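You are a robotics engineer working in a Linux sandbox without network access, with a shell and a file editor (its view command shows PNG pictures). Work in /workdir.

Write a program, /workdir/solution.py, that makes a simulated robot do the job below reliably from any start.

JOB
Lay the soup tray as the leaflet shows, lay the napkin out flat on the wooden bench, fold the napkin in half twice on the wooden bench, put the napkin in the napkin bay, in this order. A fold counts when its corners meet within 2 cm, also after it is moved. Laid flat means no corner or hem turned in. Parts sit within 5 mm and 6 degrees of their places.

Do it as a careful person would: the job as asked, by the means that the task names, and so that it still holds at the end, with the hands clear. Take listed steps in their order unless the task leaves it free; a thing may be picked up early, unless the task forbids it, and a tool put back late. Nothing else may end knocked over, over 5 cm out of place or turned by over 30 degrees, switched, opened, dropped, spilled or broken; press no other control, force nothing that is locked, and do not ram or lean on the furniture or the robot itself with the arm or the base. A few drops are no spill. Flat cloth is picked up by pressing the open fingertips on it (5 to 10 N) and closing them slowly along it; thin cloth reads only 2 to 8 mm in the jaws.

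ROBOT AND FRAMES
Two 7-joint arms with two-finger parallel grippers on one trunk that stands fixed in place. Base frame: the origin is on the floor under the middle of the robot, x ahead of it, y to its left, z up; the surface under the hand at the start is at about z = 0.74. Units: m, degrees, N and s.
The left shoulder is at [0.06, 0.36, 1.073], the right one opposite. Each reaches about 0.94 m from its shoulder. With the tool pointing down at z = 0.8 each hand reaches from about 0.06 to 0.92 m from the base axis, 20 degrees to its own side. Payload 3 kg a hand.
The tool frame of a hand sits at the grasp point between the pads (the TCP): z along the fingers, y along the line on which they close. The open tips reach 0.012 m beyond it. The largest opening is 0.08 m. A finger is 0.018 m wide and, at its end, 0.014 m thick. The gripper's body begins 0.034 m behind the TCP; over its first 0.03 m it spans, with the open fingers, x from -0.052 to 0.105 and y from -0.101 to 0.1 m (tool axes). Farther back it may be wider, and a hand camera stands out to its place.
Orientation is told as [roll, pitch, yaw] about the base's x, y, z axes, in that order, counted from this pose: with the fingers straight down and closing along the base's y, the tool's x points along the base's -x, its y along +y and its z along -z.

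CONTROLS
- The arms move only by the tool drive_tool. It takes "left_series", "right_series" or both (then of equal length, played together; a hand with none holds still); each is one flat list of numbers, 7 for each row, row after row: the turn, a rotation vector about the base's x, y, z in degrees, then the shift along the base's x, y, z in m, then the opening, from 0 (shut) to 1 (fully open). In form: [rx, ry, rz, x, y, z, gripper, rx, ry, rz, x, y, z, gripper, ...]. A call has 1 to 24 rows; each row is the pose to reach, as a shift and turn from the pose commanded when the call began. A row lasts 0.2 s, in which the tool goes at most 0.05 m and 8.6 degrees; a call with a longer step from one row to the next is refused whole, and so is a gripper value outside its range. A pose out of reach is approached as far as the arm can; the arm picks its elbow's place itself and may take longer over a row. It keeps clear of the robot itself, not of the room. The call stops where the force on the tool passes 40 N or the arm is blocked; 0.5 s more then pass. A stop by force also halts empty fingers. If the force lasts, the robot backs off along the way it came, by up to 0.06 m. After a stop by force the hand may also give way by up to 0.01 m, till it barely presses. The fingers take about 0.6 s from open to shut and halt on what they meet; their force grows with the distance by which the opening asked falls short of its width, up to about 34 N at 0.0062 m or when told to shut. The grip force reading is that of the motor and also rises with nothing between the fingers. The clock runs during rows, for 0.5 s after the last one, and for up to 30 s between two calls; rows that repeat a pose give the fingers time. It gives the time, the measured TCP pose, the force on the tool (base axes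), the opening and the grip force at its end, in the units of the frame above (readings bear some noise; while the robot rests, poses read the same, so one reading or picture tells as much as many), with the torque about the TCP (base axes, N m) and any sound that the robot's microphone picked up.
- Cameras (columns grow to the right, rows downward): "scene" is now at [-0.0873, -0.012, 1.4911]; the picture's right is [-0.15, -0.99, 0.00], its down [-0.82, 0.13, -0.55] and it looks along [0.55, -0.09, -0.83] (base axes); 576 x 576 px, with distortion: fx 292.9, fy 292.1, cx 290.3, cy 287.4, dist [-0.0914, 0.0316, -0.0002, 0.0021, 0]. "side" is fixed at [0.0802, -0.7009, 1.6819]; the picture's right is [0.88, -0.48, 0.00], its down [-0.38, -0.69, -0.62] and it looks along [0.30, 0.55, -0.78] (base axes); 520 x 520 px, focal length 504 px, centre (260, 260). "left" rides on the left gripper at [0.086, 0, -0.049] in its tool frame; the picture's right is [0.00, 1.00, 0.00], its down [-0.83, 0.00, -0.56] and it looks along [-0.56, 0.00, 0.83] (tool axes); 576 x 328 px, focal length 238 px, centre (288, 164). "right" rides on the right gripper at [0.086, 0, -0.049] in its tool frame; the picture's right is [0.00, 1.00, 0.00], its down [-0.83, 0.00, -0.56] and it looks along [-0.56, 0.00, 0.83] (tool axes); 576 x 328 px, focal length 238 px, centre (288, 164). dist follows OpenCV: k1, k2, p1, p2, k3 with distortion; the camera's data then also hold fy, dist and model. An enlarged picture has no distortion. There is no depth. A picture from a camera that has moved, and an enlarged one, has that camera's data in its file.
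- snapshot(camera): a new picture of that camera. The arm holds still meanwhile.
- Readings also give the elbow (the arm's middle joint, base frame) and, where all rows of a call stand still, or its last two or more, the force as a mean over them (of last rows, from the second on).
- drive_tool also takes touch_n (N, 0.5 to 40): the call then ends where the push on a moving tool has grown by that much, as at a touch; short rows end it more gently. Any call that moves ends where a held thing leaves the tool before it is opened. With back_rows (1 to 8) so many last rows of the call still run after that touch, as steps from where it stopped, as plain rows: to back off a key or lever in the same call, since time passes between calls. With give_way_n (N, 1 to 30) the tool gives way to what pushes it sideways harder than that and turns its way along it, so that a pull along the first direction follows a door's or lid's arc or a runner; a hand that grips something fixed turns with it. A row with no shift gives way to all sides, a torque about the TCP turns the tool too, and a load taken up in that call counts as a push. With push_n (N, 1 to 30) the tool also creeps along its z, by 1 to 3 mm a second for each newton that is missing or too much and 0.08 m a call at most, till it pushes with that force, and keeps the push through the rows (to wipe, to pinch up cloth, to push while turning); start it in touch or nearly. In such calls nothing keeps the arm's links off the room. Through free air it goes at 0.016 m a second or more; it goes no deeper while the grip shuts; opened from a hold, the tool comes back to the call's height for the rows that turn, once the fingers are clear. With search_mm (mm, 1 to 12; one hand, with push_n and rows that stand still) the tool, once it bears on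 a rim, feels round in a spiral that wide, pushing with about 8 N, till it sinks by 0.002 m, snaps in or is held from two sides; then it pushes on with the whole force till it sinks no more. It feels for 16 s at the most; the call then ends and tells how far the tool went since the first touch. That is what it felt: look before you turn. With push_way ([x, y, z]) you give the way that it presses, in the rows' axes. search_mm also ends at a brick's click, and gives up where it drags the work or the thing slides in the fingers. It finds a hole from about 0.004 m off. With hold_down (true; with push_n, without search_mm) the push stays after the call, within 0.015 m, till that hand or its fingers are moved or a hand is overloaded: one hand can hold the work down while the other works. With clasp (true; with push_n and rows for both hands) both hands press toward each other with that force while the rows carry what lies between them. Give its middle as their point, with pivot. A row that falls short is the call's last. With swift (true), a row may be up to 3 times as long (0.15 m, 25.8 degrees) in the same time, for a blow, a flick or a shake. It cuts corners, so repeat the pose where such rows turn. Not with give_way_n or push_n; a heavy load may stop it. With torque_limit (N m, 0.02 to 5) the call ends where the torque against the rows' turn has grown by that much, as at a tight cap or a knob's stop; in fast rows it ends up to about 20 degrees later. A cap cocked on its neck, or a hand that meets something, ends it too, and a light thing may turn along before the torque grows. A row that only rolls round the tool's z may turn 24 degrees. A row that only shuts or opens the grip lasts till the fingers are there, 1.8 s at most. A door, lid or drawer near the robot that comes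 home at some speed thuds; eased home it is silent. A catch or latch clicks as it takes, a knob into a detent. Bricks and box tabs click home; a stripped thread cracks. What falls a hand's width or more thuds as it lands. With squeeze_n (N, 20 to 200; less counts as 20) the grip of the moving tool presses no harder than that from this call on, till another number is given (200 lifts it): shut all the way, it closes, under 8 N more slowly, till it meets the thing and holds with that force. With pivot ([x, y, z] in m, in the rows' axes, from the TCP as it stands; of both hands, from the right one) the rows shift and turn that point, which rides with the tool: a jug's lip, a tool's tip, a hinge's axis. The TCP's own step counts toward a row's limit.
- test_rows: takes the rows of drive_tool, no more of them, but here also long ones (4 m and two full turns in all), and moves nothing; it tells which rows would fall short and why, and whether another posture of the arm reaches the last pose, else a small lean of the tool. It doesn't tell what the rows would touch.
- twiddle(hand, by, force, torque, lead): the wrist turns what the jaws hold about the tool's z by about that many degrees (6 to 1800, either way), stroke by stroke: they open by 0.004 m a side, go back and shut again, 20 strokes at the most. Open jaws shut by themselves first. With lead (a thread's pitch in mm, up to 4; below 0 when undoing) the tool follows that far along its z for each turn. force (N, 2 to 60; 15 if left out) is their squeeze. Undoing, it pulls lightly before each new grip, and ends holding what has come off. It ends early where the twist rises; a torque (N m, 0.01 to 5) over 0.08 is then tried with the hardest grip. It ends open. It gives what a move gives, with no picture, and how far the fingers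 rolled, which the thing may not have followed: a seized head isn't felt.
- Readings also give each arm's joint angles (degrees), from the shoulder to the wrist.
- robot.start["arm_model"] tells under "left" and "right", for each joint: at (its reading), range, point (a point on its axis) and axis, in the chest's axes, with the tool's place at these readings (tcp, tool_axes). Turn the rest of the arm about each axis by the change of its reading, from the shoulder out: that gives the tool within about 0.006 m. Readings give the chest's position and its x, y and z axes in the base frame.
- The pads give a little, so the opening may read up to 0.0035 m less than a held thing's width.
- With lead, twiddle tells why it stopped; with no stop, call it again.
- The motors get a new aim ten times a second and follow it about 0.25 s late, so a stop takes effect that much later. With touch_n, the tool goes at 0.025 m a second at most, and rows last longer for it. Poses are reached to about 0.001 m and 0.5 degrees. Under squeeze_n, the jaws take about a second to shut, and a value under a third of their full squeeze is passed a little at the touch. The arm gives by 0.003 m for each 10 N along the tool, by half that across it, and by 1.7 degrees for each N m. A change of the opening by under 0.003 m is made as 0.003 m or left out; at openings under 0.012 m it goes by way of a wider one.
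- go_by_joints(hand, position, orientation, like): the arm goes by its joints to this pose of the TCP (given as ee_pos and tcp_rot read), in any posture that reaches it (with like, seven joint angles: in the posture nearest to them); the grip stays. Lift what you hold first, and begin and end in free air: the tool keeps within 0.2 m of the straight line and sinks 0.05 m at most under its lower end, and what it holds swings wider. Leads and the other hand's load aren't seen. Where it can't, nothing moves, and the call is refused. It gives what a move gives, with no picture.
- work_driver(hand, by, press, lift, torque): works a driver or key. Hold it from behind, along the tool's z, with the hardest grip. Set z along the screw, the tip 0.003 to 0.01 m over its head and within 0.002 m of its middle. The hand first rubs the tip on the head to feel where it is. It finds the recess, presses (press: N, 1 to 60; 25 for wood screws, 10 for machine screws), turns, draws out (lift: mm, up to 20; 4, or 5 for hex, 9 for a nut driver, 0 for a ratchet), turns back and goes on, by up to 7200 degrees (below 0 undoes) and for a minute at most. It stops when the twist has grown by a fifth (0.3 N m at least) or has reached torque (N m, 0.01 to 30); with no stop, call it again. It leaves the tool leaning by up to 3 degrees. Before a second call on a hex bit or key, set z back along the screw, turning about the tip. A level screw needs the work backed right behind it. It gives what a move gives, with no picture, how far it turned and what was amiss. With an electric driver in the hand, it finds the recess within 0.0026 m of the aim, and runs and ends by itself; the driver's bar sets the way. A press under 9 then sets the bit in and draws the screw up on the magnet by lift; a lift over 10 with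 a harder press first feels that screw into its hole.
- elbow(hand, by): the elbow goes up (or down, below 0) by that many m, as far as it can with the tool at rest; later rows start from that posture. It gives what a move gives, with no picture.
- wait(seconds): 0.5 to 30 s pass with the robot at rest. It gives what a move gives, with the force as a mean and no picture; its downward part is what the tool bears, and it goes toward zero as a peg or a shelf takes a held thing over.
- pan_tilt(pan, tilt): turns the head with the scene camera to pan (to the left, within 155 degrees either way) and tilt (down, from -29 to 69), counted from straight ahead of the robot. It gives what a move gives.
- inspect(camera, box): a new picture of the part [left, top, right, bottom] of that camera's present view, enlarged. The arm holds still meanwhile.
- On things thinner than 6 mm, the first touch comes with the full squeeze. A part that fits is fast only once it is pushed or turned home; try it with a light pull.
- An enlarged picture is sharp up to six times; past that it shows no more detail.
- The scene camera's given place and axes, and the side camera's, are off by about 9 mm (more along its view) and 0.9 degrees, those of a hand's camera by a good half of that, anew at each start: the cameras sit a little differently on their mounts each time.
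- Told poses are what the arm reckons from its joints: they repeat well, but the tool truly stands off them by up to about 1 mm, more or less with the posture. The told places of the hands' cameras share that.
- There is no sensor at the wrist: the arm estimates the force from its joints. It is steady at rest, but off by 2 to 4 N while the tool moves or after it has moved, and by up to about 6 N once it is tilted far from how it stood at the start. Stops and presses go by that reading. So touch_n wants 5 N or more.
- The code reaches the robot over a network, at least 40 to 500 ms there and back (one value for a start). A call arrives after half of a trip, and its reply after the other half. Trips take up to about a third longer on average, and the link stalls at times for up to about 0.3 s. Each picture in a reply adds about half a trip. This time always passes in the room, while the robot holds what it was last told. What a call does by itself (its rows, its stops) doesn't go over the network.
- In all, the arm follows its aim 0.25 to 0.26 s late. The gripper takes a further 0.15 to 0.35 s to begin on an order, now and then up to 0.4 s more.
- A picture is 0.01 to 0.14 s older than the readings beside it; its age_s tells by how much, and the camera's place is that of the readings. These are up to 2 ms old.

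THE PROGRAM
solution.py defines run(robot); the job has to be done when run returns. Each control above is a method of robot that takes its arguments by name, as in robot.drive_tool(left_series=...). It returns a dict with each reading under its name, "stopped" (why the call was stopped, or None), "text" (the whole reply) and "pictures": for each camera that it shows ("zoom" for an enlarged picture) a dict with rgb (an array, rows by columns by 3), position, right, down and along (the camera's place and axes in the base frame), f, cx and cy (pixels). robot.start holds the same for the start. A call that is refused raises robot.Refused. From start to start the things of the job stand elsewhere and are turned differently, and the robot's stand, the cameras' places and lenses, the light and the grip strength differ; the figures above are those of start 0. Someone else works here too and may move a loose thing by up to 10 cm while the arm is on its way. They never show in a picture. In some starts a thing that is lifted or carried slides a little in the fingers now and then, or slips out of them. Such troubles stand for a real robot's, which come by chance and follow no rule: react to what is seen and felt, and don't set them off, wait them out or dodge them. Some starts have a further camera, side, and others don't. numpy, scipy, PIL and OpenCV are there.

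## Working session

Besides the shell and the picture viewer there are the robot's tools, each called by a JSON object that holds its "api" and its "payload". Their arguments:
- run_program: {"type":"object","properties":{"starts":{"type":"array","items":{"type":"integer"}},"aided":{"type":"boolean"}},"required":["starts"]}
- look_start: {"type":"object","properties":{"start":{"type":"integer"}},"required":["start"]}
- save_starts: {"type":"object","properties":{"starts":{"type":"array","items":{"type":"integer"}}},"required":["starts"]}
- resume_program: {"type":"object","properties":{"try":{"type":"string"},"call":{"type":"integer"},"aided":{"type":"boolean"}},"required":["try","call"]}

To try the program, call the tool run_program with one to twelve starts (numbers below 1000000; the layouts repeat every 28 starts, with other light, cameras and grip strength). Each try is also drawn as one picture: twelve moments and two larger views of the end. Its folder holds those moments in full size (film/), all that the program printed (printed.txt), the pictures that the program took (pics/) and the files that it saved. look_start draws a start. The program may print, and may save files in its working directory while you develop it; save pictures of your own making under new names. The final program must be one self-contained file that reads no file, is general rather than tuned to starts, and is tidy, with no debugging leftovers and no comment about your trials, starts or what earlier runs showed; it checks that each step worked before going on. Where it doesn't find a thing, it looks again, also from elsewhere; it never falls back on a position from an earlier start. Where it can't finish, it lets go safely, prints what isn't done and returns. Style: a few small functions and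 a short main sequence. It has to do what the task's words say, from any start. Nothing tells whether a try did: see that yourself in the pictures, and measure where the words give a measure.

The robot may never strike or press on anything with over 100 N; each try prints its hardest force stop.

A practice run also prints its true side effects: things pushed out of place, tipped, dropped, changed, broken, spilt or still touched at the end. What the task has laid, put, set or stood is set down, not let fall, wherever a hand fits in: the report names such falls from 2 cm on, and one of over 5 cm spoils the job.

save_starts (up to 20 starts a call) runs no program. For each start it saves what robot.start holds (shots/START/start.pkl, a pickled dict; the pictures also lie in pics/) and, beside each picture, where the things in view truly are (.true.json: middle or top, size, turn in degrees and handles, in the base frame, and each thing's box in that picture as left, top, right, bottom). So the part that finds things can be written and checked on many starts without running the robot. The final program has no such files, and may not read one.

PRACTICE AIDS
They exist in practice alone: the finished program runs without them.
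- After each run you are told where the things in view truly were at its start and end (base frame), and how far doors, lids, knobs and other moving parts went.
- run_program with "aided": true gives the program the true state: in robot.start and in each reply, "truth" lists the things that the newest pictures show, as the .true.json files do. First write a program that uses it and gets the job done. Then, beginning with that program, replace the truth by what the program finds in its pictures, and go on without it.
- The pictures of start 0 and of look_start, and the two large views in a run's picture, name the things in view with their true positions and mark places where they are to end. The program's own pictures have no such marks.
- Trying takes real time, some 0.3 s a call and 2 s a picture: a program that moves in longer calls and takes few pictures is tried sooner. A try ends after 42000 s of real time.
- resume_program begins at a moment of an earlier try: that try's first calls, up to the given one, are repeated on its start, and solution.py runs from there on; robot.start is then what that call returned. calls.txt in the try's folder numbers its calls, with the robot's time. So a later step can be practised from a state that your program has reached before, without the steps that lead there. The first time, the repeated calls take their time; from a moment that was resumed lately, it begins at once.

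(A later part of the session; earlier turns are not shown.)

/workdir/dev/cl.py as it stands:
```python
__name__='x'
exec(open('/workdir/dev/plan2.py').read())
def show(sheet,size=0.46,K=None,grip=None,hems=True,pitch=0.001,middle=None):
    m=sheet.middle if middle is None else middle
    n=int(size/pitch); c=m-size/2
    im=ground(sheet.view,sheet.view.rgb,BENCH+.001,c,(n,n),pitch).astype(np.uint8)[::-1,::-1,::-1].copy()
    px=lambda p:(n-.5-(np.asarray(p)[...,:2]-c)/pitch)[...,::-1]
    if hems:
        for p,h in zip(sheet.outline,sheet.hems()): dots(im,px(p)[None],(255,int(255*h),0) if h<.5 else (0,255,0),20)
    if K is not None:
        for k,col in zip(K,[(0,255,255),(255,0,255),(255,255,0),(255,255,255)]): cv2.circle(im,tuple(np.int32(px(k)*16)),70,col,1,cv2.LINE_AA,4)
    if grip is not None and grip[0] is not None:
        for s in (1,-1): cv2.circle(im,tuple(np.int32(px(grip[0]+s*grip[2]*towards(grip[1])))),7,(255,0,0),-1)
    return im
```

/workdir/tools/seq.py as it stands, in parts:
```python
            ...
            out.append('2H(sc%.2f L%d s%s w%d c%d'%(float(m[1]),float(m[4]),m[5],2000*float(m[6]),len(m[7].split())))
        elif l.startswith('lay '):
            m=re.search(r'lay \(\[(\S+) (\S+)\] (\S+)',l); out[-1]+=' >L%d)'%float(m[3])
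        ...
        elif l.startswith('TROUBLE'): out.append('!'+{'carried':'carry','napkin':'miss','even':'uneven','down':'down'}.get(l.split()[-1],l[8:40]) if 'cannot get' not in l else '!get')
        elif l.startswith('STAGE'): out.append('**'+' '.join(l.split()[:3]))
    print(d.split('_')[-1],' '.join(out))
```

{"api": "run_program", "payload": {"starts": [0,1,3,5,6,11,12,13,15,21,23,25], "aided": true}}

```text
start 0: the program ran to its end; ended at 543 s after 297 calls; force stops 0; side effects: none; picture: runs/068_start0/film.png
truly, at the start (base frame, m): soup tray middle [0.437, -0.112, 0.751], turned 179.0 degrees; straw bowl stand middle [0.308, -0.379, 0.762], turned -90.0 degrees; clay soup bowl middle [0.313, -0.507, 0.781], turned -90.0 degrees; soup bowl lid middle [0.423, -0.463, 0.771], turned -90.0 degrees; sauce dish middle [0.555, -0.424, 0.767], turned -90.0 degrees; sauce dish middle [0.556, -0.514, 0.767], turned -90.0 degrees; sauce dish middle [0.459, -0.584, 0.762], turned 88.0 degrees; cork coaster middle [0.414, -0.359, 0.757], turned -90.0 degrees; red clay tumbler middle [0.498, -0.358, 0.786], turned -90.0 degrees; salt shaker middle [0.662, -0.369, 0.769], turned -43.0 degrees; napkin middle [0.795, 0.342, 0.754], its own corners [[0.754, 0.314, 0.741], [0.715, 0.382, 0.741], [0.784, 0.447, 0.75], [0.878, 0.253, 0.741]], 35% lying open; wooden bench top [0.63, -0.1, 0.74], turned -90.0 degrees; napkin bay top [0.499, -0.066, 0.746], turned 179.0 degrees; tray leaflet middle [0.782, -0.052, 0.873], turned -92.0 degrees; table ware board middle [0.42, -0.445, 0.745], turned -90.0 degrees
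truly, at the end (base frame, m): soup tray middle [0.437, -0.112, 0.751], turned 179.0 degrees; straw bowl stand middle [0.308, -0.379, 0.762], turned -90.0 degrees; clay soup bowl middle [0.313, -0.507, 0.781], turned -90.0 degrees; soup bowl lid middle [0.423, -0.463, 0.771], turned -90.0 degrees; sauce dish middle [0.555, -0.424, 0.767], turned -90.0 degrees; sauce dish middle [0.556, -0.514, 0.767], turned -90.0 degrees; sauce dish middle [0.459, -0.584, 0.762], turned 88.0 degrees; cork coaster middle [0.414, -0.359, 0.757], turned -90.0 degrees; red clay tumbler middle [0.498, -0.358, 0.786], turned -90.0 degrees; salt shaker middle [0.662, -0.369, 0.769], turned -43.0 degrees; napkin middle [0.584, 0.284, 0.743], its own corners [[0.369, 0.294, 0.741], [0.599, 0.464, 0.758], [0.797, 0.264, 0.742], [0.571, 0.077, 0.75]], 95% lying open; wooden bench top [0.63, -0.1, 0.74], turned -90.0 degrees; napkin bay top [0.499, -0.066, 0.746], turned 179.0 degrees; table ware board middle [0.42, -0.445, 0.745], turned -90.0 degrees; tray leaflet middle [0.782, -0.052, 0.873], turned -92.0 degrees

start 1: the program ran to its end; ended at 529 s after 281 calls; force stops 0; side effects: none; picture: runs/068_start1/film.png
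truly, at the start (base frame, m): soup tray middle [0.436, -0.153, 0.751], turned -178.0 degrees; straw bowl stand middle [0.281, -0.448, 0.762], turned -131.0 degrees; clay soup bowl middle [0.294, -0.688, 0.777], turned -140.0 degrees; soup bowl lid middle [0.443, -0.563, 0.771], turned -90.0 degrees; sauce dish middle [0.644, -0.555, 0.757], turned 13.0 degrees; sauce dish middle [0.577, -0.662, 0.767], turned 66.0 degrees; sauce dish middle [0.498, -0.635, 0.767], turned -90.0 degrees; cork coaster middle [0.43, -0.409, 0.754], turned 9.0 degrees; red clay tumbler middle [0.518, -0.459, 0.786], turned -90.0 degrees; salt shaker middle [0.656, -0.468, 0.769], turned -126.0 degrees; napkin middle [0.785, 0.268, 0.756], its own corners [[0.752, 0.24, 0.741], [0.739, 0.266, 0.772], [0.724, 0.328, 0.741], [0.876, 0.213, 0.741]], 28% lying open; wooden bench top [0.63, -0.2, 0.74], turned -90.0 degrees; napkin bay top [0.497, -0.105, 0.746], turned -178.0 degrees; tray leaflet middle [0.78, -0.171, 0.873], turned -90.0 degrees; table ware board middle [0.44, -0.545, 0.745], turned -90.0 degrees
truly, at the end (base frame, m): soup tray middle [0.436, -0.153, 0.751], turned -178.0 degrees; straw bowl stand middle [0.281, -0.448, 0.762], turned -131.0 degrees; clay soup bowl middle [0.294, -0.688, 0.777], turned -140.0 degrees; soup bowl lid middle [0.443, -0.563, 0.771], turned -90.0 degrees; sauce dish middle [0.644, -0.555, 0.757], turned 13.0 degrees; sauce dish middle [0.577, -0.662, 0.767], turned 66.0 degrees; sauce dish middle [0.498, -0.635, 0.767], turned -90.0 degrees; cork coaster middle [0.43, -0.409, 0.754], turned 9.0 degrees; red clay tumbler middle [0.518, -0.459, 0.786], turned -90.0 degrees; salt shaker middle [0.656, -0.468, 0.769], turned -126.0 degrees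; napkin middle [0.448, 0.171, 0.754], its own corners [[0.489, 0.159, 0.741], [0.54, 0.136, 0.74], [0.384, 0.137, 0.741], [0.368, 0.183, 0.741]], 24% lying open; wooden bench top [0.63, -0.2, 0.74], turned -90.0 degrees; napkin bay top [0.497, -0.105, 0.746], turned -178.0 degrees; tray leaflet middle [0.78, -0.171, 0.873], turned -90.0 degrees

start 3: the program ran to its end; ended at 523 s after 282 calls; force stops 1, the hardest at 47 N; side effects: none; picture: runs/068_start3/film.png
truly, at the start (base frame, m): soup tray middle [0.492, -0.069, 0.751], turned -87.0 degrees; straw bowl stand middle [0.356, -0.434, 0.762], turned 20.0 degrees; clay soup bowl middle [0.339, -0.6, 0.781], turned -91.0 degrees; soup bowl lid middle [0.493, -0.513, 0.771], turned -90.0 degrees; sauce dish middle [0.715, -0.531, 0.757], turned -73.0 degrees; sauce dish middle [0.625, -0.565, 0.767], turned -90.0 degrees; sauce dish middle [0.548, -0.585, 0.767], turned -90.0 degrees; cork coaster middle [0.484, -0.409, 0.757], turned -90.0 degrees; red clay tumbler middle [0.7, -0.407, 0.776], turned 179.0 degrees; salt shaker middle [0.556, -0.427, 0.779], turned 12.0 degrees; napkin middle [0.81, 0.344, 0.754], its own corners [[0.778, 0.307, 0.741], [0.721, 0.362, 0.741], [0.821, 0.453, 0.741], [0.91, 0.265, 0.741]], 38% lying open; wooden bench top [0.68, -0.15, 0.74], turned -90.0 degrees; napkin bay top [0.442, -0.009, 0.746], turned -87.0 degrees; table ware board middle [0.49, -0.495, 0.745], turned -90.0 degrees; tray leaflet middle [0.817, -0.114, 0.873], turned -82.0 degrees
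truly, at the end (base frame, m): soup tray middle [0.492, -0.069, 0.751], turned -87.0 degrees; straw bowl stand middle [0.356, -0.434, 0.762], turned 20.0 degrees; clay soup bowl middle [0.339, -0.6, 0.781], turned -91.0 degrees; soup bowl lid middle [0.493, -0.513, 0.771], turned -90.0 degrees; sauce dish middle [0.715, -0.531, 0.757], turned -73.0 degrees; sauce dish middle [0.625, -0.565, 0.767], turned -90.0 degrees; sauce dish middle [0.548, -0.585, 0.767], turned -90.0 degrees; cork coaster middle [0.484, -0.409, 0.757], turned -90.0 degrees; red clay tumbler middle [0.7, -0.407, 0.776], turned 179.0 degrees; salt shaker middle [0.556, -0.427, 0.779], turned 12.0 degrees; napkin middle [0.549, 0.259, 0.747], its own corners [[0.647, 0.416, 0.743], [0.569, 0.183, 0.741], [0.503, 0.222, 0.741], [0.443, 0.337, 0.741]], 43% lying open; wooden bench top [0.68, -0.15, 0.74], turned -90.0 degrees; napkin bay top [0.442, -0.009, 0.746], turned -87.0 degrees; table ware board middle [0.49, -0.495, 0.745], turned -90.0 degrees

start 5: the program ran to its end; ended at 540 s after 241 calls; force stops 2, the hardest at 57 N; side effects: none; picture: runs/068_start5/film.png
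truly, at the start (base frame, m): soup tray middle [0.422, -0.096, 0.751], turned -95.0 degrees; straw bowl stand middle [0.294, -0.4, 0.762], turned 126.0 degrees; clay soup bowl middle [0.288, -0.564, 0.781], turned -72.0 degrees; soup bowl lid middle [0.443, -0.463, 0.771], turned -90.0 degrees; sauce dish middle [0.658, -0.497, 0.757], turned -161.0 degrees; sauce dish middle [0.572, -0.581, 0.762], turned 173.0 degrees; sauce dish middle [0.392, -0.589, 0.763], turned 172.0 degrees; cork coaster middle [0.459, -0.348, 0.757], turned 71.0 degrees; red clay tumbler middle [0.584, -0.498, 0.786], turned -1.0 degrees; salt shaker middle [0.671, -0.373, 0.769], turned 136.0 degrees; napkin middle [0.798, 0.344, 0.754], its own corners [[0.763, 0.317, 0.741], [0.714, 0.378, 0.742], [0.771, 0.426, 0.744], [0.888, 0.259, 0.741]], 34% lying open; wooden bench top [0.63, -0.1, 0.74], turned -90.0 degrees; napkin bay top [0.381, -0.03, 0.746], turned -95.0 degrees; tray leaflet middle [0.706, -0.007, 0.873], turned -91.0 degrees; table ware board middle [0.44, -0.445, 0.745], turned -90.0 degrees
truly, at the end (base frame, m): soup tray middle [0.422, -0.096, 0.751], turned -95.0 degrees; straw bowl stand middle [0.294, -0.4, 0.762], turned 126.0 degrees; clay soup bowl middle [0.288, -0.564, 0.781], turned -72.0 degrees; soup bowl lid middle [0.443, -0.463, 0.771], turned -90.0 degrees; sauce dish middle [0.658, -0.497, 0.757], turned -161.0 degrees; sauce dish middle [0.572, -0.581, 0.762], turned 173.0 degrees; sauce dish middle [0.392, -0.589, 0.763], turned 172.0 degrees; cork coaster middle [0.459, -0.348, 0.757], turned 71.0 degrees; red clay tumbler middle [0.584, -0.498, 0.786], turned -1.0 degrees; salt shaker middle [0.671, -0.373, 0.769], turned 136.0 degrees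; napkin middle [0.534, 0.386, 0.743], its own corners [[0.664, 0.232, 0.743], [0.635, 0.491, 0.745], [0.404, 0.538, 0.741], [0.39, 0.246, 0.741]], 88% lying open; wooden bench top [0.63, -0.1, 0.74], turned -90.0 degrees; napkin bay top [0.381, -0.03, 0.746], turned -95.0 degrees; table ware board middle [0.44, -0.445, 0.745], turned -90.0 degrees; tray leaflet middle [0.706, -0.006, 0.873], turned -91.0 degrees

start 6: the program ran to its end; ended at 560 s after 325 calls; force stops 1, the hardest at 52 N; side effects: none; picture: runs/068_start6/film.png
truly, at the start (base frame, m): soup tray middle [0.454, -0.077, 0.751], turned -97.0 degrees; straw bowl stand middle [0.269, -0.413, 0.762], turned -96.0 degrees; clay soup bowl middle [0.304, -0.546, 0.781], turned -171.0 degrees; soup bowl lid middle [0.432, -0.456, 0.771], turned -88.0 degrees; sauce dish middle [0.563, -0.413, 0.767], turned -88.0 degrees; sauce dish middle [0.541, -0.547, 0.767], turned -50.0 degrees; sauce dish middle [0.429, -0.552, 0.767], turned -81.0 degrees; cork coaster middle [0.42, -0.352, 0.757], turned -88.0 degrees; red clay tumbler middle [0.504, -0.349, 0.786], turned -88.0 degrees; salt shaker middle [0.664, -0.412, 0.769], turned 148.0 degrees; napkin middle [0.834, 0.411, 0.758], its own corners [[0.805, 0.379, 0.741], [0.777, 0.456, 0.78], [0.783, 0.482, 0.741], [0.909, 0.354, 0.741]], 26% lying open; wooden bench top [0.63, -0.1, 0.74], turned -90.0 degrees; napkin bay top [0.414, -0.01, 0.746], turned -97.0 degrees; tray leaflet middle [0.785, -0.052, 0.873], turned -101.0 degrees; table ware board middle [0.429, -0.438, 0.745], turned -88.0 degrees
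truly, at the end (base frame, m): soup tray middle [0.454, -0.077, 0.751], turned -97.0 degrees; straw bowl stand middle [0.269, -0.413, 0.762], turned -96.0 degrees; clay soup bowl middle [0.304, -0.546, 0.781], turned -171.0 degrees; soup bowl lid middle [0.432, -0.456, 0.771], turned -88.0 degrees; sauce dish middle [0.563, -0.413, 0.767], turned -88.0 degrees; sauce dish middle [0.541, -0.547, 0.767], turned -50.0 degrees; sauce dish middle [0.429, -0.552, 0.767], turned -81.0 degrees; cork coaster middle [0.42, -0.352, 0.757], turned -88.0 degrees; red clay tumbler middle [0.504, -0.349, 0.786], turned -88.0 degrees; salt shaker middle [0.664, -0.412, 0.769], turned 148.0 degrees; napkin middle [0.594, 0.32, 0.742], its own corners [[0.8, 0.36, 0.741], [0.629, 0.117, 0.751], [0.394, 0.273, 0.743], [0.57, 0.509, 0.741]], 96% lying open; wooden bench top [0.63, -0.1, 0.74], turned -90.0 degrees; napkin bay top [0.414, -0.01, 0.746], turned -97.0 degrees; table ware board middle [0.429, -0.438, 0.745], turned -88.0 degrees

start 11: the program ran to its end; ended at 547 s after 277 calls; force stops 0; side effects: none; picture: runs/068_start11/film.png
truly, at the start (base frame, m): soup tray middle [0.439, 0.071, 0.751], turned -75.0 degrees; straw bowl stand middle [0.305, -0.295, 0.762], turned -86.0 degrees; clay soup bowl middle [0.296, -0.448, 0.781], turned -156.0 degrees; soup bowl lid middle [0.425, -0.371, 0.771], turned -86.0 degrees; sauce dish middle [0.566, -0.275, 0.767], turned 21.0 degrees; sauce dish middle [0.56, -0.415, 0.767], turned -86.0 degrees; sauce dish middle [0.553, -0.487, 0.757], turned 91.0 degrees; cork coaster middle [0.409, -0.268, 0.757], turned -86.0 degrees; red clay tumbler middle [0.489, -0.255, 0.786], turned 1.0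 degrees; salt shaker middle [0.648, -0.347, 0.769], turned -42.0 degrees; napkin middle [0.774, 0.465, 0.754], its own corners [[0.736, 0.44, 0.741], [0.692, 0.497, 0.753], [0.79, 0.607, 0.741], [0.866, 0.376, 0.741]], 37% lying open; wooden bench top [0.63, 0.0, 0.74], turned -90.0 degrees; napkin bay top [0.377, 0.119, 0.746], turned -75.0 degrees; tray leaflet middle [0.778, 0.003, 0.873], turned -88.0 degrees; table ware board middle [0.421, -0.354, 0.745], turned -86.0 degrees
truly, at the end (base frame, m): soup tray middle [0.439, 0.071, 0.751], turned -75.0 degrees; straw bowl stand middle [0.305, -0.295, 0.762], turned -86.0 degrees; clay soup bowl middle [0.296, -0.448, 0.781], turned -156.0 degrees; soup bowl lid middle [0.425, -0.371, 0.771], turned -86.0 degrees; sauce dish middle [0.566, -0.275, 0.767], turned 21.0 degrees; sauce dish middle [0.56, -0.415, 0.767], turned -86.0 degrees; sauce dish middle [0.553, -0.487, 0.757], turned 91.0 degrees; cork coaster middle [0.409, -0.268, 0.757], turned -86.0 degrees; red clay tumbler middle [0.489, -0.255, 0.786], turned 1.0 degrees; salt shaker middle [0.648, -0.347, 0.769], turned -42.0 degrees; napkin middle [0.594, 0.471, 0.75], its own corners [[0.51, 0.497, 0.752], [0.625, 0.54, 0.751], [0.498, 0.413, 0.741], [0.604, 0.397, 0.741]], 35% lying open; wooden bench top [0.63, 0.0, 0.74], turned -90.0 degrees; napkin bay top [0.377, 0.119, 0.746], turned -75.0 degrees; table ware board middle [0.421, -0.354, 0.745], turned -86.0 degrees

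start 12: the program ran to its end; ended at 521 s after 299 calls; force stops 1, the hardest at 40 N; side effects: none; picture: runs/068_start12/film.png
truly, at the start (base frame, m): soup tray middle [0.433, -0.073, 0.751], turned 5.0 degrees; straw bowl stand middle [0.305, -0.374, 0.762], turned 52.0 degrees; clay soup bowl middle [0.305, -0.55, 0.781], turned 17.0 degrees; soup bowl lid middle [0.443, -0.463, 0.771], turned -90.0 degrees; sauce dish middle [0.602, -0.441, 0.767], turned 36.0 degrees; sauce dish middle [0.547, -0.539, 0.767], turned 5.0 degrees; sauce dish middle [0.464, -0.589, 0.757], turned 120.0 degrees; cork coaster middle [0.425, -0.344, 0.757], turned 43.0 degrees; red clay tumbler middle [0.518, -0.359, 0.786], turned -90.0 degrees; salt shaker middle [0.646, -0.365, 0.756], turned 85.0 degrees; napkin middle [0.852, 0.368, 0.756], its own corners [[0.838, 0.331, 0.741], [0.773, 0.366, 0.748], [0.772, 0.421, 0.743], [0.939, 0.353, 0.741]], 27% lying open; wooden bench top [0.63, -0.1, 0.74], turned -90.0 degrees; napkin bay top [0.375, -0.125, 0.746], turned 5.0 degrees; tray leaflet middle [0.768, -0.049, 0.873], turned -81.0 degrees; table ware board middle [0.44, -0.445, 0.745], turned -90.0 degrees
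truly, at the end (base frame, m): soup tray middle [0.454, -0.064, 0.751], turned 5.0 degrees; straw bowl stand middle [0.305, -0.374, 0.762], turned 52.0 degrees; clay soup bowl middle [0.305, -0.55, 0.781], turned 17.0 degrees; soup bowl lid middle [0.443, -0.463, 0.771], turned -90.0 degrees; sauce dish middle [0.602, -0.441, 0.767], turned 36.0 degrees; sauce dish middle [0.547, -0.539, 0.767], turned 5.0 degrees; sauce dish middle [0.464, -0.589, 0.757], turned 120.0 degrees; cork coaster middle [0.425, -0.344, 0.757], turned 43.0 degrees; red clay tumbler middle [0.518, -0.359, 0.786], turned -90.0 degrees; salt shaker middle [0.646, -0.365, 0.756], turned 85.0 degrees; napkin middle [0.379, -0.119, 0.752], its own corners [[0.307, -0.056, 0.749], [0.298, -0.065, 0.758], [0.298, -0.054, 0.747], [0.304, -0.055, 0.748]], 25% lying open; wooden bench top [0.63, -0.1, 0.74], turned -90.0 degrees; napkin bay top [0.396, -0.116, 0.746], turned 5.0 degrees; table ware board middle [0.44, -0.445, 0.745], turned -90.0 degrees; tray leaflet middle [0.768, -0.049, 0.873], turned -81.0 degrees; yellow t-shirt middle [0.769, -0.635, 0.775], its own corners (two of the hem, then the upper outer ends) [[0.688, -0.63, 0.742], [0.764, -0.612, 0.741], [0.785, -0.733, 0.741], [0.708, -0.562, 0.743]], the middle of its top edge [0.861, -0.687, 0.742], 17% lying open

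start 13: the program ran to its end; ended at 331 s after 182 calls; force stops 0; side effects: none; picture: runs/068_start13/film.png
truly, at the start (base frame, m): soup tray middle [0.462, -0.02, 0.751], turned 87.0 degrees; straw bowl stand middle [0.328, -0.379, 0.762], turned -90.0 degrees; clay soup bowl middle [0.284, -0.579, 0.778], turned 178.0 degrees; soup bowl lid middle [0.443, -0.463, 0.771], turned -90.0 degrees; sauce dish middle [0.681, -0.464, 0.757], turned 21.0 degrees; sauce dish middle [0.541, -0.559, 0.767], turned 68.0 degrees; sauce dish middle [0.413, -0.584, 0.762], turned -105.0 degrees; cork coaster middle [0.434, -0.359, 0.757], turned -90.0 degrees; red clay tumbler middle [0.518, -0.359, 0.786], turned -90.0 degrees; salt shaker middle [0.65, -0.393, 0.757], turned 80.0 degrees; napkin middle [0.815, 0.351, 0.755], its own corners [[0.795, 0.305, 0.741], [0.729, 0.351, 0.741], [0.773, 0.383, 0.772], [0.936, 0.32, 0.742]], 33% lying open; wooden bench top [0.63, -0.1, 0.74], turned -90.0 degrees; napkin bay top [0.505, -0.085, 0.746], turned 87.0 degrees; tray leaflet middle [0.773, -0.177, 0.873], turned -94.0 degrees; table ware board middle [0.44, -0.445, 0.745], turned -90.0 degrees
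truly, at the end (base frame, m): soup tray middle [0.462, -0.02, 0.751], turned 87.0 degrees; straw bowl stand middle [0.328, -0.379, 0.762], turned -90.0 degrees; clay soup bowl middle [0.284, -0.579, 0.778], turned 178.0 degrees; soup bowl lid middle [0.443, -0.463, 0.771], turned -90.0 degrees; sauce dish middle [0.681, -0.464, 0.757], turned 21.0 degrees; sauce dish middle [0.541, -0.559, 0.767], turned 68.0 degrees; sauce dish middle [0.413, -0.584, 0.762], turned -105.0 degrees; cork coaster middle [0.434, -0.359, 0.757], turned -90.0 degrees; red clay tumbler middle [0.518, -0.359, 0.786], turned -90.0 degrees; salt shaker middle [0.65, -0.393, 0.757], turned 80.0 degrees; napkin middle [0.521, 0.354, 0.75], its own corners [[0.626, 0.463, 0.741], [0.657, 0.267, 0.741], [0.382, 0.228, 0.741], [0.519, 0.371, 0.741]], 50% lying open; wooden bench top [0.63, -0.1, 0.74], turned -90.0 degrees; napkin bay top [0.505, -0.085, 0.746], turned 87.0 degrees; table ware board middle [0.44, -0.445, 0.745], turned -90.0 degrees; tray leaflet middle [0.773, -0.177, 0.873], turned -94.0 degrees

start 15: the program ran to its end; ended at 678 s after 359 calls; force stops 0; side effects: none; picture: runs/068_start15/film.png
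truly, at the start (base frame, m): soup tray middle [0.434, -0.018, 0.751], turned 180.0 degrees; straw bowl stand middle [0.313, -0.355, 0.762], turned 7.0 degrees; clay soup bowl middle [0.335, -0.506, 0.781], turned -90.0 degrees; soup bowl lid middle [0.446, -0.463, 0.771], turned -90.0 degrees; sauce dish middle [0.584, -0.436, 0.767], turned 104.0 degrees; sauce dish middle [0.578, -0.515, 0.767], turned -90.0 degrees; sauce dish middle [0.473, -0.583, 0.762], turned -125.0 degrees; cork coaster middle [0.454, -0.337, 0.757], turned 110.0 degrees; red clay tumbler middle [0.675, -0.489, 0.776], turned 44.0 degrees; salt shaker middle [0.582, -0.275, 0.756], turned 3.0 degrees; napkin middle [0.821, 0.38, 0.758], its own corners [[0.789, 0.348, 0.74], [0.735, 0.403, 0.741], [0.85, 0.467, 0.741], [0.892, 0.295, 0.741]], 27% lying open; wooden bench top [0.63, -0.1, 0.74], turned -90.0 degrees; napkin bay top [0.496, 0.028, 0.746], turned 180.0 degrees; tray leaflet middle [0.777, -0.057, 0.873], turned -81.0 degrees; table ware board middle [0.444, -0.445, 0.745], turned -90.0 degrees
truly, at the end (base frame, m): soup tray middle [0.434, -0.018, 0.751], turned 180.0 degrees; straw bowl stand middle [0.313, -0.355, 0.762], turned 7.0 degrees; clay soup bowl middle [0.335, -0.506, 0.781], turned -90.0 degrees; soup bowl lid middle [0.446, -0.463, 0.771], turned -90.0 degrees; sauce dish middle [0.584, -0.436, 0.767], turned 104.0 degrees; sauce dish middle [0.578, -0.515, 0.767], turned -90.0 degrees; sauce dish middle [0.473, -0.583, 0.762], turned -125.0 degrees; cork coaster middle [0.454, -0.337, 0.757], turned 110.0 degrees; red clay tumbler middle [0.675, -0.489, 0.776], turned 44.0 degrees; salt shaker middle [0.582, -0.275, 0.756], turned 3.0 degrees; napkin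 middle [0.491, 0.039, 0.754], its own corners [[0.434, 0.102, 0.762], [0.435, 0.118, 0.747], [0.428, 0.111, 0.747], [0.434, 0.112, 0.749]], 25% lying open; wooden bench top [0.63, -0.1, 0.74], turned -90.0 degrees; napkin bay top [0.496, 0.028, 0.746], turned 180.0 degrees; tray leaflet middle [0.777, -0.057, 0.873], turned -81.0 degrees; table ware board middle [0.444, -0.445, 0.745], turned -90.0 degrees; yellow t-shirt middle [0.769, -0.635, 0.775], its own corners (two of the hem, then the upper outer ends) [[0.689, -0.63, 0.742], [0.764, -0.612, 0.741], [0.786, -0.733, 0.741], [0.709, -0.562, 0.743]], the middle of its top edge [0.861, -0.687, 0.742], 17% lying open

start 21: the program ran to its end; ended at 521 s after 288 calls; force stops 2, the hardest at 75 N; side effects: none; picture: runs/068_start21/film.png
truly, at the start (base frame, m): soup tray middle [0.446, -0.054, 0.751], turned 100.0 degrees; straw bowl stand middle [0.318, -0.383, 0.762], turned -88.0 degrees; clay soup bowl middle [0.327, -0.511, 0.781], turned -88.0 degrees; soup bowl lid middle [0.436, -0.462, 0.771], turned -88.0 degrees; sauce dish middle [0.654, -0.365, 0.757], turned -71.0 degrees; sauce dish middle [0.57, -0.509, 0.767], turned -88.0 degrees; sauce dish middle [0.458, -0.588, 0.757], turned 119.0 degrees; cork coaster middle [0.423, -0.359, 0.757], turned -88.0 degrees; red clay tumbler middle [0.507, -0.356, 0.786], turned -88.0 degrees; salt shaker middle [0.572, -0.349, 0.779], turned -88.0 degrees; napkin middle [0.81, 0.37, 0.757], its own corners [[0.773, 0.35, 0.741], [0.748, 0.422, 0.741], [0.787, 0.449, 0.743], [0.862, 0.271, 0.741]], 29% lying open; wooden bench top [0.63, -0.1, 0.74], turned -90.0 degrees; napkin bay top [0.503, -0.107, 0.746], turned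 100.0 degrees; tray leaflet middle [0.783, -0.066, 0.873], turned -100.0 degrees; table ware board middle [0.433, -0.444, 0.745], turned -88.0 degrees
truly, at the end (base frame, m): soup tray middle [0.446, -0.054, 0.751], turned 100.0 degrees; straw bowl stand middle [0.318, -0.383, 0.762], turned -88.0 degrees; clay soup bowl middle [0.327, -0.511, 0.781], turned -88.0 degrees; soup bowl lid middle [0.436, -0.462, 0.771], turned -88.0 degrees; sauce dish middle [0.654, -0.365, 0.757], turned -71.0 degrees; sauce dish middle [0.57, -0.509, 0.767], turned -88.0 degrees; sauce dish middle [0.458, -0.588, 0.757], turned 119.0 degrees; cork coaster middle [0.423, -0.359, 0.757], turned -88.0 degrees; red clay tumbler middle [0.507, -0.356, 0.786], turned -88.0 degrees; salt shaker middle [0.572, -0.349, 0.779], turned -88.0 degrees; napkin middle [0.474, 0.368, 0.745], its own corners [[0.285, 0.336, 0.741], [0.434, 0.483, 0.75], [0.66, 0.427, 0.742], [0.536, 0.275, 0.741]], 72% lying open; wooden bench top [0.63, -0.1, 0.74], turned -90.0 degrees; napkin bay top [0.503, -0.107, 0.746], turned 100.0 degrees; table ware board middle [0.433, -0.444, 0.745], turned -88.0 degrees

start 23: the program ran to its end; ended at 548 s after 321 calls; force stops 0; side effects: none; picture: runs/068_start23/film.png
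truly, at the start (base frame, m): soup tray middle [0.482, -0.157, 0.751], turned 105.0 degrees; straw bowl stand middle [0.378, -0.429, 0.762], turned -90.0 degrees; clay soup bowl middle [0.337, -0.583, 0.781], turned 19.0 degrees; soup bowl lid middle [0.493, -0.513, 0.771], turned -90.0 degrees; sauce dish middle [0.703, -0.463, 0.757], turned 74.0 degrees; sauce dish middle [0.61, -0.639, 0.757], turned 112.0 degrees; sauce dish middle [0.515, -0.63, 0.762], turned -37.0 degrees; cork coaster middle [0.484, -0.409, 0.757], turned -90.0 degrees; red clay tumbler middle [0.698, -0.551, 0.776], turned 100.0 degrees; salt shaker middle [0.633, -0.405, 0.779], turned -90.0 degrees; napkin middle [0.831, 0.359, 0.756], its own corners [[0.792, 0.322, 0.741], [0.745, 0.39, 0.748], [0.867, 0.434, 0.746], [0.898, 0.257, 0.741]], 36% lying open; wooden bench top [0.68, -0.15, 0.74], turned -90.0 degrees; napkin bay top [0.543, -0.205, 0.746], turned 105.0 degrees; tray leaflet middle [0.835, -0.19, 0.873], turned -102.0 degrees; table ware board middle [0.49, -0.495, 0.745], turned -90.0 degrees
truly, at the end (base frame, m): soup tray middle [0.482, -0.157, 0.751], turned 105.0 degrees; straw bowl stand middle [0.378, -0.429, 0.762], turned -90.0 degrees; clay soup bowl middle [0.337, -0.583, 0.781], turned 19.0 degrees; soup bowl lid middle [0.493, -0.513, 0.771], turned -90.0 degrees; sauce dish middle [0.703, -0.463, 0.757], turned 74.0 degrees; sauce dish middle [0.61, -0.639, 0.757], turned 112.0 degrees; sauce dish middle [0.515, -0.63, 0.762], turned -37.0 degrees; cork coaster middle [0.484, -0.409, 0.757], turned -90.0 degrees; red clay tumbler middle [0.698, -0.551, 0.776], turned 100.0 degrees; salt shaker middle [0.633, -0.405, 0.779], turned -90.0 degrees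; napkin middle [0.608, 0.277, 0.743], its own corners [[0.632, 0.485, 0.75], [0.442, 0.282, 0.741], [0.578, 0.083, 0.741], [0.78, 0.263, 0.743]], 89% lying open; wooden bench top [0.68, -0.15, 0.74], turned -90.0 degrees; napkin bay top [0.543, -0.205, 0.746], turned 105.0 degrees; table ware board middle [0.49, -0.495, 0.745], turned -90.0 degrees

start 25: the program ran to its end; ended at 525 s after 326 calls; force stops 2, the hardest at 66 N; side effects: none; picture: runs/068_start25/film.png
truly, at the start (base frame, m): soup tray middle [0.504, -0.088, 0.751], turned 95.0 degrees; straw bowl stand middle [0.378, -0.387, 0.762], turned -87.0 degrees; clay soup bowl middle [0.353, -0.53, 0.781], turned 116.0 degrees; soup bowl lid middle [0.492, -0.51, 0.771], turned -92.0 degrees; sauce dish middle [0.637, -0.489, 0.767], turned 69.0 degrees; sauce dish middle [0.622, -0.566, 0.767], turned -92.0 degrees; sauce dish middle [0.545, -0.583, 0.767], turned -92.0 degrees; cork coaster middle [0.486, -0.406, 0.757], turned -92.0 degrees; red clay tumbler middle [0.593, -0.38, 0.786], turned -164.0 degrees; salt shaker middle [0.716, -0.45, 0.769], turned -102.0 degrees; napkin middle [0.826, 0.347, 0.756], its own corners [[0.795, 0.313, 0.741], [0.743, 0.365, 0.751], [0.843, 0.463, 0.741], [0.904, 0.255, 0.741]], 35% lying open; wooden bench top [0.68, -0.15, 0.74], turned -90.0 degrees; napkin bay top [0.556, -0.146, 0.746], turned 95.0 degrees; table ware board middle [0.49, -0.492, 0.745], turned -92.0 degrees; tray leaflet middle [0.835, -0.103, 0.873], turned -82.0 degrees
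truly, at the end (base frame, m): soup tray middle [0.504, -0.088, 0.751], turned 95.0 degrees; straw bowl stand middle [0.378, -0.387, 0.762], turned -87.0 degrees; clay soup bowl middle [0.353, -0.53, 0.781], turned 116.0 degrees; soup bowl lid middle [0.492, -0.51, 0.771], turned -92.0 degrees; sauce dish middle [0.637, -0.489, 0.767], turned 69.0 degrees; sauce dish middle [0.622, -0.566, 0.767], turned -92.0 degrees; sauce dish middle [0.545, -0.583, 0.767], turned -92.0 degrees; cork coaster middle [0.486, -0.406, 0.757], turned -92.0 degrees; red clay tumbler middle [0.593, -0.38, 0.786], turned -164.0 degrees; salt shaker middle [0.716, -0.45, 0.769], turned -102.0 degrees; napkin middle [0.504, 0.309, 0.753], its own corners [[0.628, 0.295, 0.747], [0.418, 0.257, 0.748], [0.482, 0.33, 0.741], [0.629, 0.316, 0.742]], 23% lying open; wooden bench top [0.68, -0.15, 0.74], turned -90.0 degrees; napkin bay top [0.556, -0.146, 0.746], turned 95.0 degrees; table ware board middle [0.49, -0.492, 0.745], turned -92.0 degrees
```

```bash
cd /workdir; sed -i "s/elif l.startswith('lay '):/elif l.startswith('lay ') and out[-1].startswith('2H'):/; s/elif l.startswith('STAGE'): out.append('\*\*'+' '.join(l.split()\[:3\]))/elif l.startswith('STAGE'): out.append('**S%s %s %s'%(l.split()[1],l.split()[2],l.split(' d ')[-1].split(' K')[0].replace(' ','')))\n        elif l.startswith(('DONE','CRASH')): out.append(l[:5])/" tools/seq.py; python tools/seq.py 068
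```

```text
start0 v11:0.35 1H v12:0.37 2H(sc0.13 L4 s-1 w120 c0 >L100) !carry v13:0.22 2H(sc0.06 L1 s-1 w128 c0 >L40) v14:0.59 2H(sc0.18 L57 s1 w171 c0 >L40) !miss v15:0.57 2H(sc0.21 L55 s1 w130 c1 >L40) v17:0.59 2H(sc0.33 L131 s1 w276 c2 >L40) !miss v18:0.58 2H(sc0.29 L128 s1 w234 c1 >L40) !miss v19:0.57 2H(sc0.28 L122 s1 w190 c1 >L40) v21:0.89 2H(sc0.44 L43 s-1 w277 c2 >L40) v23:0.91 2H(sc0.33 L31 s1 w247 c1 >L40) v25:0.91 2H(sc0.44 L41 s-1 w279 c2 >L40) v27:0.97
start1 v11:0.28 1H v12:0.36 2H(sc0.29 L62 s-1 w211 c1 >L30) !miss v13:0.35 2H(sc0.18 L73 s-1 w162 c0 >L100) !carry v14:0.19 1H v15:0.33 2H(sc0.23 L69 s-1 w138 c1 >L110) v16:0.39 2H(sc0.30 L2 s-1 w230 c1 >L100) v18:0.75 2H(sc0.16 L4 s-1 w166 c0 !the arms cannot lay the napkin f v19:0.75 2H(sc0.16 L16 s1 w162 c1 !the arms cannot lay the napkin f v20:0.76 2H(sc0.14 L16 s1 w203 c1 !the arms cannot lay the napkin f v21:0.76 2H(sc0.14 L5 s-1 w120 c0 >L100) !carry v22:0.25 2H(sc0.10 L3 s1 w116 c0 >L40) !carry v23:0.24
start3 v11:0.37 1H v12:0.52 2H(sc0.10 L23 s1 w129 c0 >L90) v13:0.83 2H(sc0.33 L91 s-1 w242 c2 >L80) v14:0.88 2H(sc0.39 L79 s1 w262 c2 >L80) v15:0.91 2H(sc0.23 L74 s-1 w285 c2 >L80) !miss v16:0.85 2H(sc0.24 L77 s1 w265 c2 >L80) !miss v17:0.80 2H(sc0.14 L81 s1 w229 c1 >L90) v18:0.91 2H(sc0.22 L-2 s-1 w228 c0 !the arms cannot lay the napkin f v19:0.91 2H(sc0.19 L84 s-1 w279 c1 >L80) !miss v20:0.84 1H v21:0.37 1H v22:0.28 2H(sc0.06 L44 s-1 w124 c0 >L90) v23:0.42
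start5 v11:0.34 1H !get v12:0.34 1H v13:0.35 1H v14:0.52 2H(sc0.20 L106 s1 w140 c1 >L90) v15:0.71 1H v16:0.64 2H(sc0.30 L73 s-1 w244 c1 >L70) !miss v17:0.60 2H(sc0.32 L70 s-1 w251 c1 >L70) v19:0.90 2H(sc0.25 L74 s1 w269 c2 >L90) !miss v20:0.90 2H(sc0.15 L74 s1 w227 c1 >L90) v21:0.95 2H(sc0.20 L-2 s-1 w220 c1 >L60) !miss v22:0.90 2H(sc0.20 L88 s1 w243 c2 >L90) !miss v23:0.91
start6 v11:0.28 1H v12:0.40 1H v13:0.29 1H v14:0.47 2H(sc0.16 L75 s-1 w190 c1 >L90) v16:0.90 2H(sc0.13 L91 s1 w194 c0 >L40) !miss v17:0.89 2H(sc0.12 L97 s-1 w160 c1 >L90) v19:0.66 2H(sc0.32 L-2 s-1 w266 c1 >L50) !miss v20:0.63 2H(sc0.29 L-1 s-1 w224 c1 !the arms cannot lay the napkin f v21:0.63 2H(sc0.23 L0 s-1 w224 c0 !the arms cannot lay the napkin f v22:0.63 1H v23:0.49 2H(sc0.21 L72 s-1 w202 c0 >L90) v25:0.65 2H(sc0.30 L-6 s-1 w258 c1 >L70) v27:0.95 2H(sc0.44 L70 s1 w277 c2 >L50) v29:0.98
start11 v11:0.37 1H !miss v12:0.38 1H v13:0.53 1H !miss v14:0.53 1H v15:0.59 1H !carry v16:0.59 1H v17:0.44 1H v18:0.37 1H v19:0.33 1H v20:0.33 1H v21:0.39 1H !miss v22:0.41 1H !miss v23:0.42 1H v24:0.36 1H v25:0.40 1H v26:0.41 1H v27:0.29 1H v28:0.36
start12 v11:0.27 1H v12:0.27 2H(sc0.20 L46 s1 w198 c0 >L40) v13:0.30 2H(sc0.22 L58 s-1 w205 c0 >L100) v15:0.56 2H(sc0.24 L33 s-1 w152 c1 !the arms cannot lay the napkin f v16:0.56 2H(sc0.12 L110 s1 w233 c1 >L80) v17:0.85 2H(sc0.28 L76 s-1 w276 c2 >L50) v19:0.97 **S0 t=315 [298,302,288,300,419,420] v24:0.51 **S1 t=366 [17,302,9,301,309,294] v26:0.26 **S2 t=406 [16,18,5,6,10,14] v28:0.26 **S3 t=457 [14,14,7,4,10,15] !the napkin is not in its bay v32:0.25 1H !miss v33:0.25 1H !miss v34:0.25 1H !miss v35:0.25
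start13 v11:0.34 1H v12:0.47 2H(sc0.08 L46 s-1 w118 c0 >L90) !miss v13:0.47 2H(sc0.09 L45 s-1 w194 c0 >L80) v14:0.46 1H v15:0.28 2H(sc0.04 L30 s1 w135 c1 >L90) v17:0.51 2H(sc0.30 L10 s-1 w221 c1 !the arms cannot lay the napkin f v18:0.51 2H(sc0.26 L12 s-1 w178 c1 !the arms cannot lay the napkin f
start15 v11:0.28 1H v12:0.38 1H v13:0.41 1H v14:0.23 1H v15:0.37 1H v16:0.27 1H v17:0.31 1H v18:0.33 1H v19:0.41 1H v20:0.32 1H v21:0.34 1H v22:0.32 2H(sc0.12 L60 s-1 w191 c1 >L90) v24:0.78 2H(sc0.29 L93 s1 w257 c2 >L80) v26:0.97 **S0 t=531 [297,302,292,293,423,414] v31:0.47 **S1 t=584 [293,12,294,14,298,289] v33:0.26 **S2 t=626 [17,15,14,15,25,6] v35:0.25 **S3 t=677 [22,10,6,16,18,6] DONE
start21 v11:0.28 1H v12:0.41 2H(sc0.11 L65 s-1 w223 c0 >L100) v13:0.61 2H(sc0.34 L14 s-1 w187 c2 !the arms cannot lay the napkin f v14:0.62 2H(sc0.22 L13 s-1 w144 c1 >L100) !carry v15:0.27 1H v16:0.35 2H(sc0.09 L68 s-1 w147 c0 >L100) v17:0.39 2H(sc0.14 L7 s-1 w122 c0 >L100) !carry v18:0.29 1H v19:0.36 1H v20:0.52 2H(sc0.11 L35 s1 w189 c0 !the arms cannot lay the napkin f v21:0.52 2H(sc0.06 L34 s1 w197 c0 >L90) v22:0.65 2H(sc0.24 L68 s-1 w163 c1 >L60) v23:0.75
start23 v11:0.34 1H v12:0.46 2H(sc0.21 L28 s1 w184 c0 !the arms cannot lay the napkin f v13:0.46 2H(sc0.16 L31 s1 w141 c0 !the arms cannot lay the napkin f v14:0.46 2H(sc0.16 L26 s1 w143 c0 !the arms cannot lay the napkin f v15:0.46 2H(sc0.15 L30 s1 w196 c0 !the arms cannot lay the napkin f v16:0.46 2H(sc0.11 L31 s1 w149 c0 !the arms cannot lay the napkin f v17:0.46 1H v18:0.38 2H(sc0.23 L44 s1 w252 c0 >L40) !miss v19:0.37 2H(sc0.23 L55 s-1 w235 c0 >L100) v20:0.57 2H(sc0.23 L17 s1 w138 c1 !the arms cannot lay the napkin f v21:0.57 2H(sc0.18 L26 s1 w180 c1 !the arms cannot lay the napkin f v22:0.57 2H(sc0.15 L113 s1 w169 c1 >L10) v23:0.85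 2H(sc0.34 L8 s-1 w252 c1 >L40) v25:0.91
start25 v11:0.32 1H v12:0.36 2H(sc0.08 L46 s1 w128 c0 >L80) v13:0.49 2H(sc0.32 L32 s-1 w157 c2 !the arms cannot lay the napkin f v14:0.49 2H(sc0.21 L31 s-1 w116 c1 !the arms cannot lay the napkin f v15:0.49 2H(sc0.05 L95 s1 w129 c0 >L80) v16:0.43 2H(sc0.26 L22 s-1 w169 c1 !the arms cannot lay the napkin f v17:0.43 2H(sc0.22 L20 s-1 w126 c1 >L90) !carry v18:0.24 1H v19:0.35 2H(sc0.20 L34 s1 w187 c0 !the arms cannot lay the napkin f v20:0.35 2H(sc0.18 L30 s1 w176 c0 >L90) v21:0.44 2H(sc0.24 L2 s-1 w163 c1 !the arms cannot lay the napkin f v22:0.44 2H(sc0.20 L4 s-1 w123 c1 >L90) !carry v23:0.22 2H(sc0.08 L2 s1 w122 c1 !the arms cannot lay the napkin f v24:0.22
```

```bash
cd /workdir; tail -3 runs/068_start13/log.txt | cut -c1-200; for s in 3 5 6 12 21 25; do grep -n "go t.*force" runs/068_start$s/log.txt | sed "s/^/s$s /; s/the commanded pose is now the measured one//" | cut -c1-420; done; python dev/t15.py 068 | head -10
```

```text
  go t=328.3 r=1333   (r [0.4678 0.2615 0.8524] [0.2 -6.4 13.3] err 107.6 [3.1 1.1 0.8] 0.0355 0.1)
repose right [0.38 -0.18 1.03] (29.3 -29.5 -0.1 154.5 0.2 54.8 -30.9)
UNFINISHED the right arm cannot get to [ 0.38 -0.18  1.03]
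s3 206:  go t=336.3 r=1369 stopped in row 1 (left hand): the force on the tool passed its limit at 47 N (the readings are from after the stop);  {'push_n': 7} (l [0.4693 0.4518 0.7537] [0.2 0 -90.1] err 0.1 [-0.2 0 5.1] 0.0017 28.4) (r [0.4686 0.2229 0.7546] [0.1 0.1 90.1] err 0.5 [-1.6 -0.1 0] 0.0017 41.9)
s5 102:  go t=190.3 r=716 stopped in row 2 (left hand): the force on the tool passed its limit at 57 N (the readings are from after the stop);  {'push_n': 16} (l [0.4423 0.3815 0.7552] [-0.7 -12.3 -89.8] err 0.4 [-3.1 -3.6 0.1] 0.0018 27.8) (r [0.4425 0.2585 0.7565] [0.4 -12 90.1] err 0.3 [-1.3 0 0.3] 0.0017 23.9)
s5 193:  go t=363.0 r=1495 stopped in row 3 (left hand): the force on the tool passed its limit at 50 N (the readings are from after the stop);  {'push_n': 7} (l [0.397 0.4344 0.7545] [0 -0.1 -105.2] err 13.4 [0.2 -1.1 0.6] 0.0271 0.1) (r [0.3277 0.1757 0.7541] [0 -0.3 74.8] err 12.6 [-1.2 0.7 -1] 0.0257 0)
s6 133:  go t=213.8 r=923 stopped in row 2 (left hand): the force on the tool passed its limit at 52 N (the readings are from after the stop);  {'push_n': 7} (l [0.3757 0.3323 0.7545] [-0.5 -3.6 -87.9] err 13.5 [-1 0.8 2.1] 0.0257 0.1) (r [0.3817 0.1464 0.7542] [0.2 -4 92.2] err 14.2 [-2 -1.2 -1.2] 0.0286 0.6)
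s12 339:  go t=515.2 r=2386 stopped in row 3 (left hand): the force on the tool passed its limit at 40 N (the readings are from after the stop);  {'push_n': 7} (l [0.3232 -0.1762 0.7745] [-0.5 0.1 -64.1] err 0.8 [-0.4 -0.3 1] 0.0306 0.1)
s21 272:  go t=456.9 r=2085 stopped in row 1 (left hand): the force on the tool passed its limit at 49 N (the readings are from after the stop);  {'push_n': 7} (l [0.4418 0.4327 0.7537] [-0.7 -3 -89.9] err 0.1 [-2.3 0.6 10.1] 0.0015 28.2) (r [0.4415 0.2405 0.7574] [0.6 -3.6 90] err 0.5 [0.7 -0.4 0.7] 0.0022 27.8)
s21 273:  go t=458.1 r=2101 stopped in row 4 (left hand): the force on the tool passed its limit at 75 N (the readings are from after the stop);  {'push_n': 16} (l [0.4423 0.4333 0.7534] [-0.6 -2.8 -89.9] err 0.8 [-3.9 -1.5 24] 0.0015 28.1) (r [0.4426 0.2424 0.7569] [0.4 -3.9 89.9] err 2.3 [-0.5 -0.5 0.9] 0.0022 27.8)
s25 124:  go t=206.9 r=717 stopped in row 3 (left hand): the force on the tool passed its limit at 66 N (the readings are from after the stop);  {'push_n': 7} (l [0.4479 0.3442 0.7557] [0 -13.3 -84.7] err 0.9 [0.4 0.1 0.8] 0.0358 0) (r [0.4591 0.2323 0.7574] [-0.2 -13.4 95.1] err 0.9 [-2.4 -0.8 1.2] 0.0355 0)
s25 125:  go t=208.0 r=726 stopped in row 3 (left hand): the force on the tool passed its limit at 57 N (the readings are from after the stop);  {'push_n': 7} (l [0.4499 0.3444 0.7553] [0 -13.2 -84.6] err 12 [-0.1 0.2 2.4] 0.0258 0.1) (r [0.4623 0.2331 0.757] [-0.7 -13.5 95.1] err 10.8 [-0.7 -1.2 3.5] 0.0257 0)
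left 1 55 miss 7 mean ok [-0.3 12.9  7.4  0.1  6.5  2.8] mean miss [-0.1  7.9  5.8 -0.2  6.5  0. ]
left 2 64 miss 10 mean ok [-0.1 10.3  6.7 -0.   6.9  2.5] mean miss [ 0.1 10.1 10.2 -0.1  5.5  0. ]
right 2 64 miss 7 mean ok [ 0.1 10.2  6.6 -0.   6.2  2.4] mean miss [-0.3 10.6  7.5 -0.1  5.7  0. ]
sink in close -9 1 181 miss 24
sink in close 1 2 1 miss 0
sink in close 2 3 0 miss 0
sink in close 3 4 0 miss 0
sink in close 4 5 0 miss 0
sink in close 5 7 0 miss 0
sink in close 7 30 1 miss 0
```

```bash
cd /workdir; python dev/sheets.py 200 068_start0 068_start3 068_start5 068_start23 >/dev/null; echo ok
```

```text
ok
```

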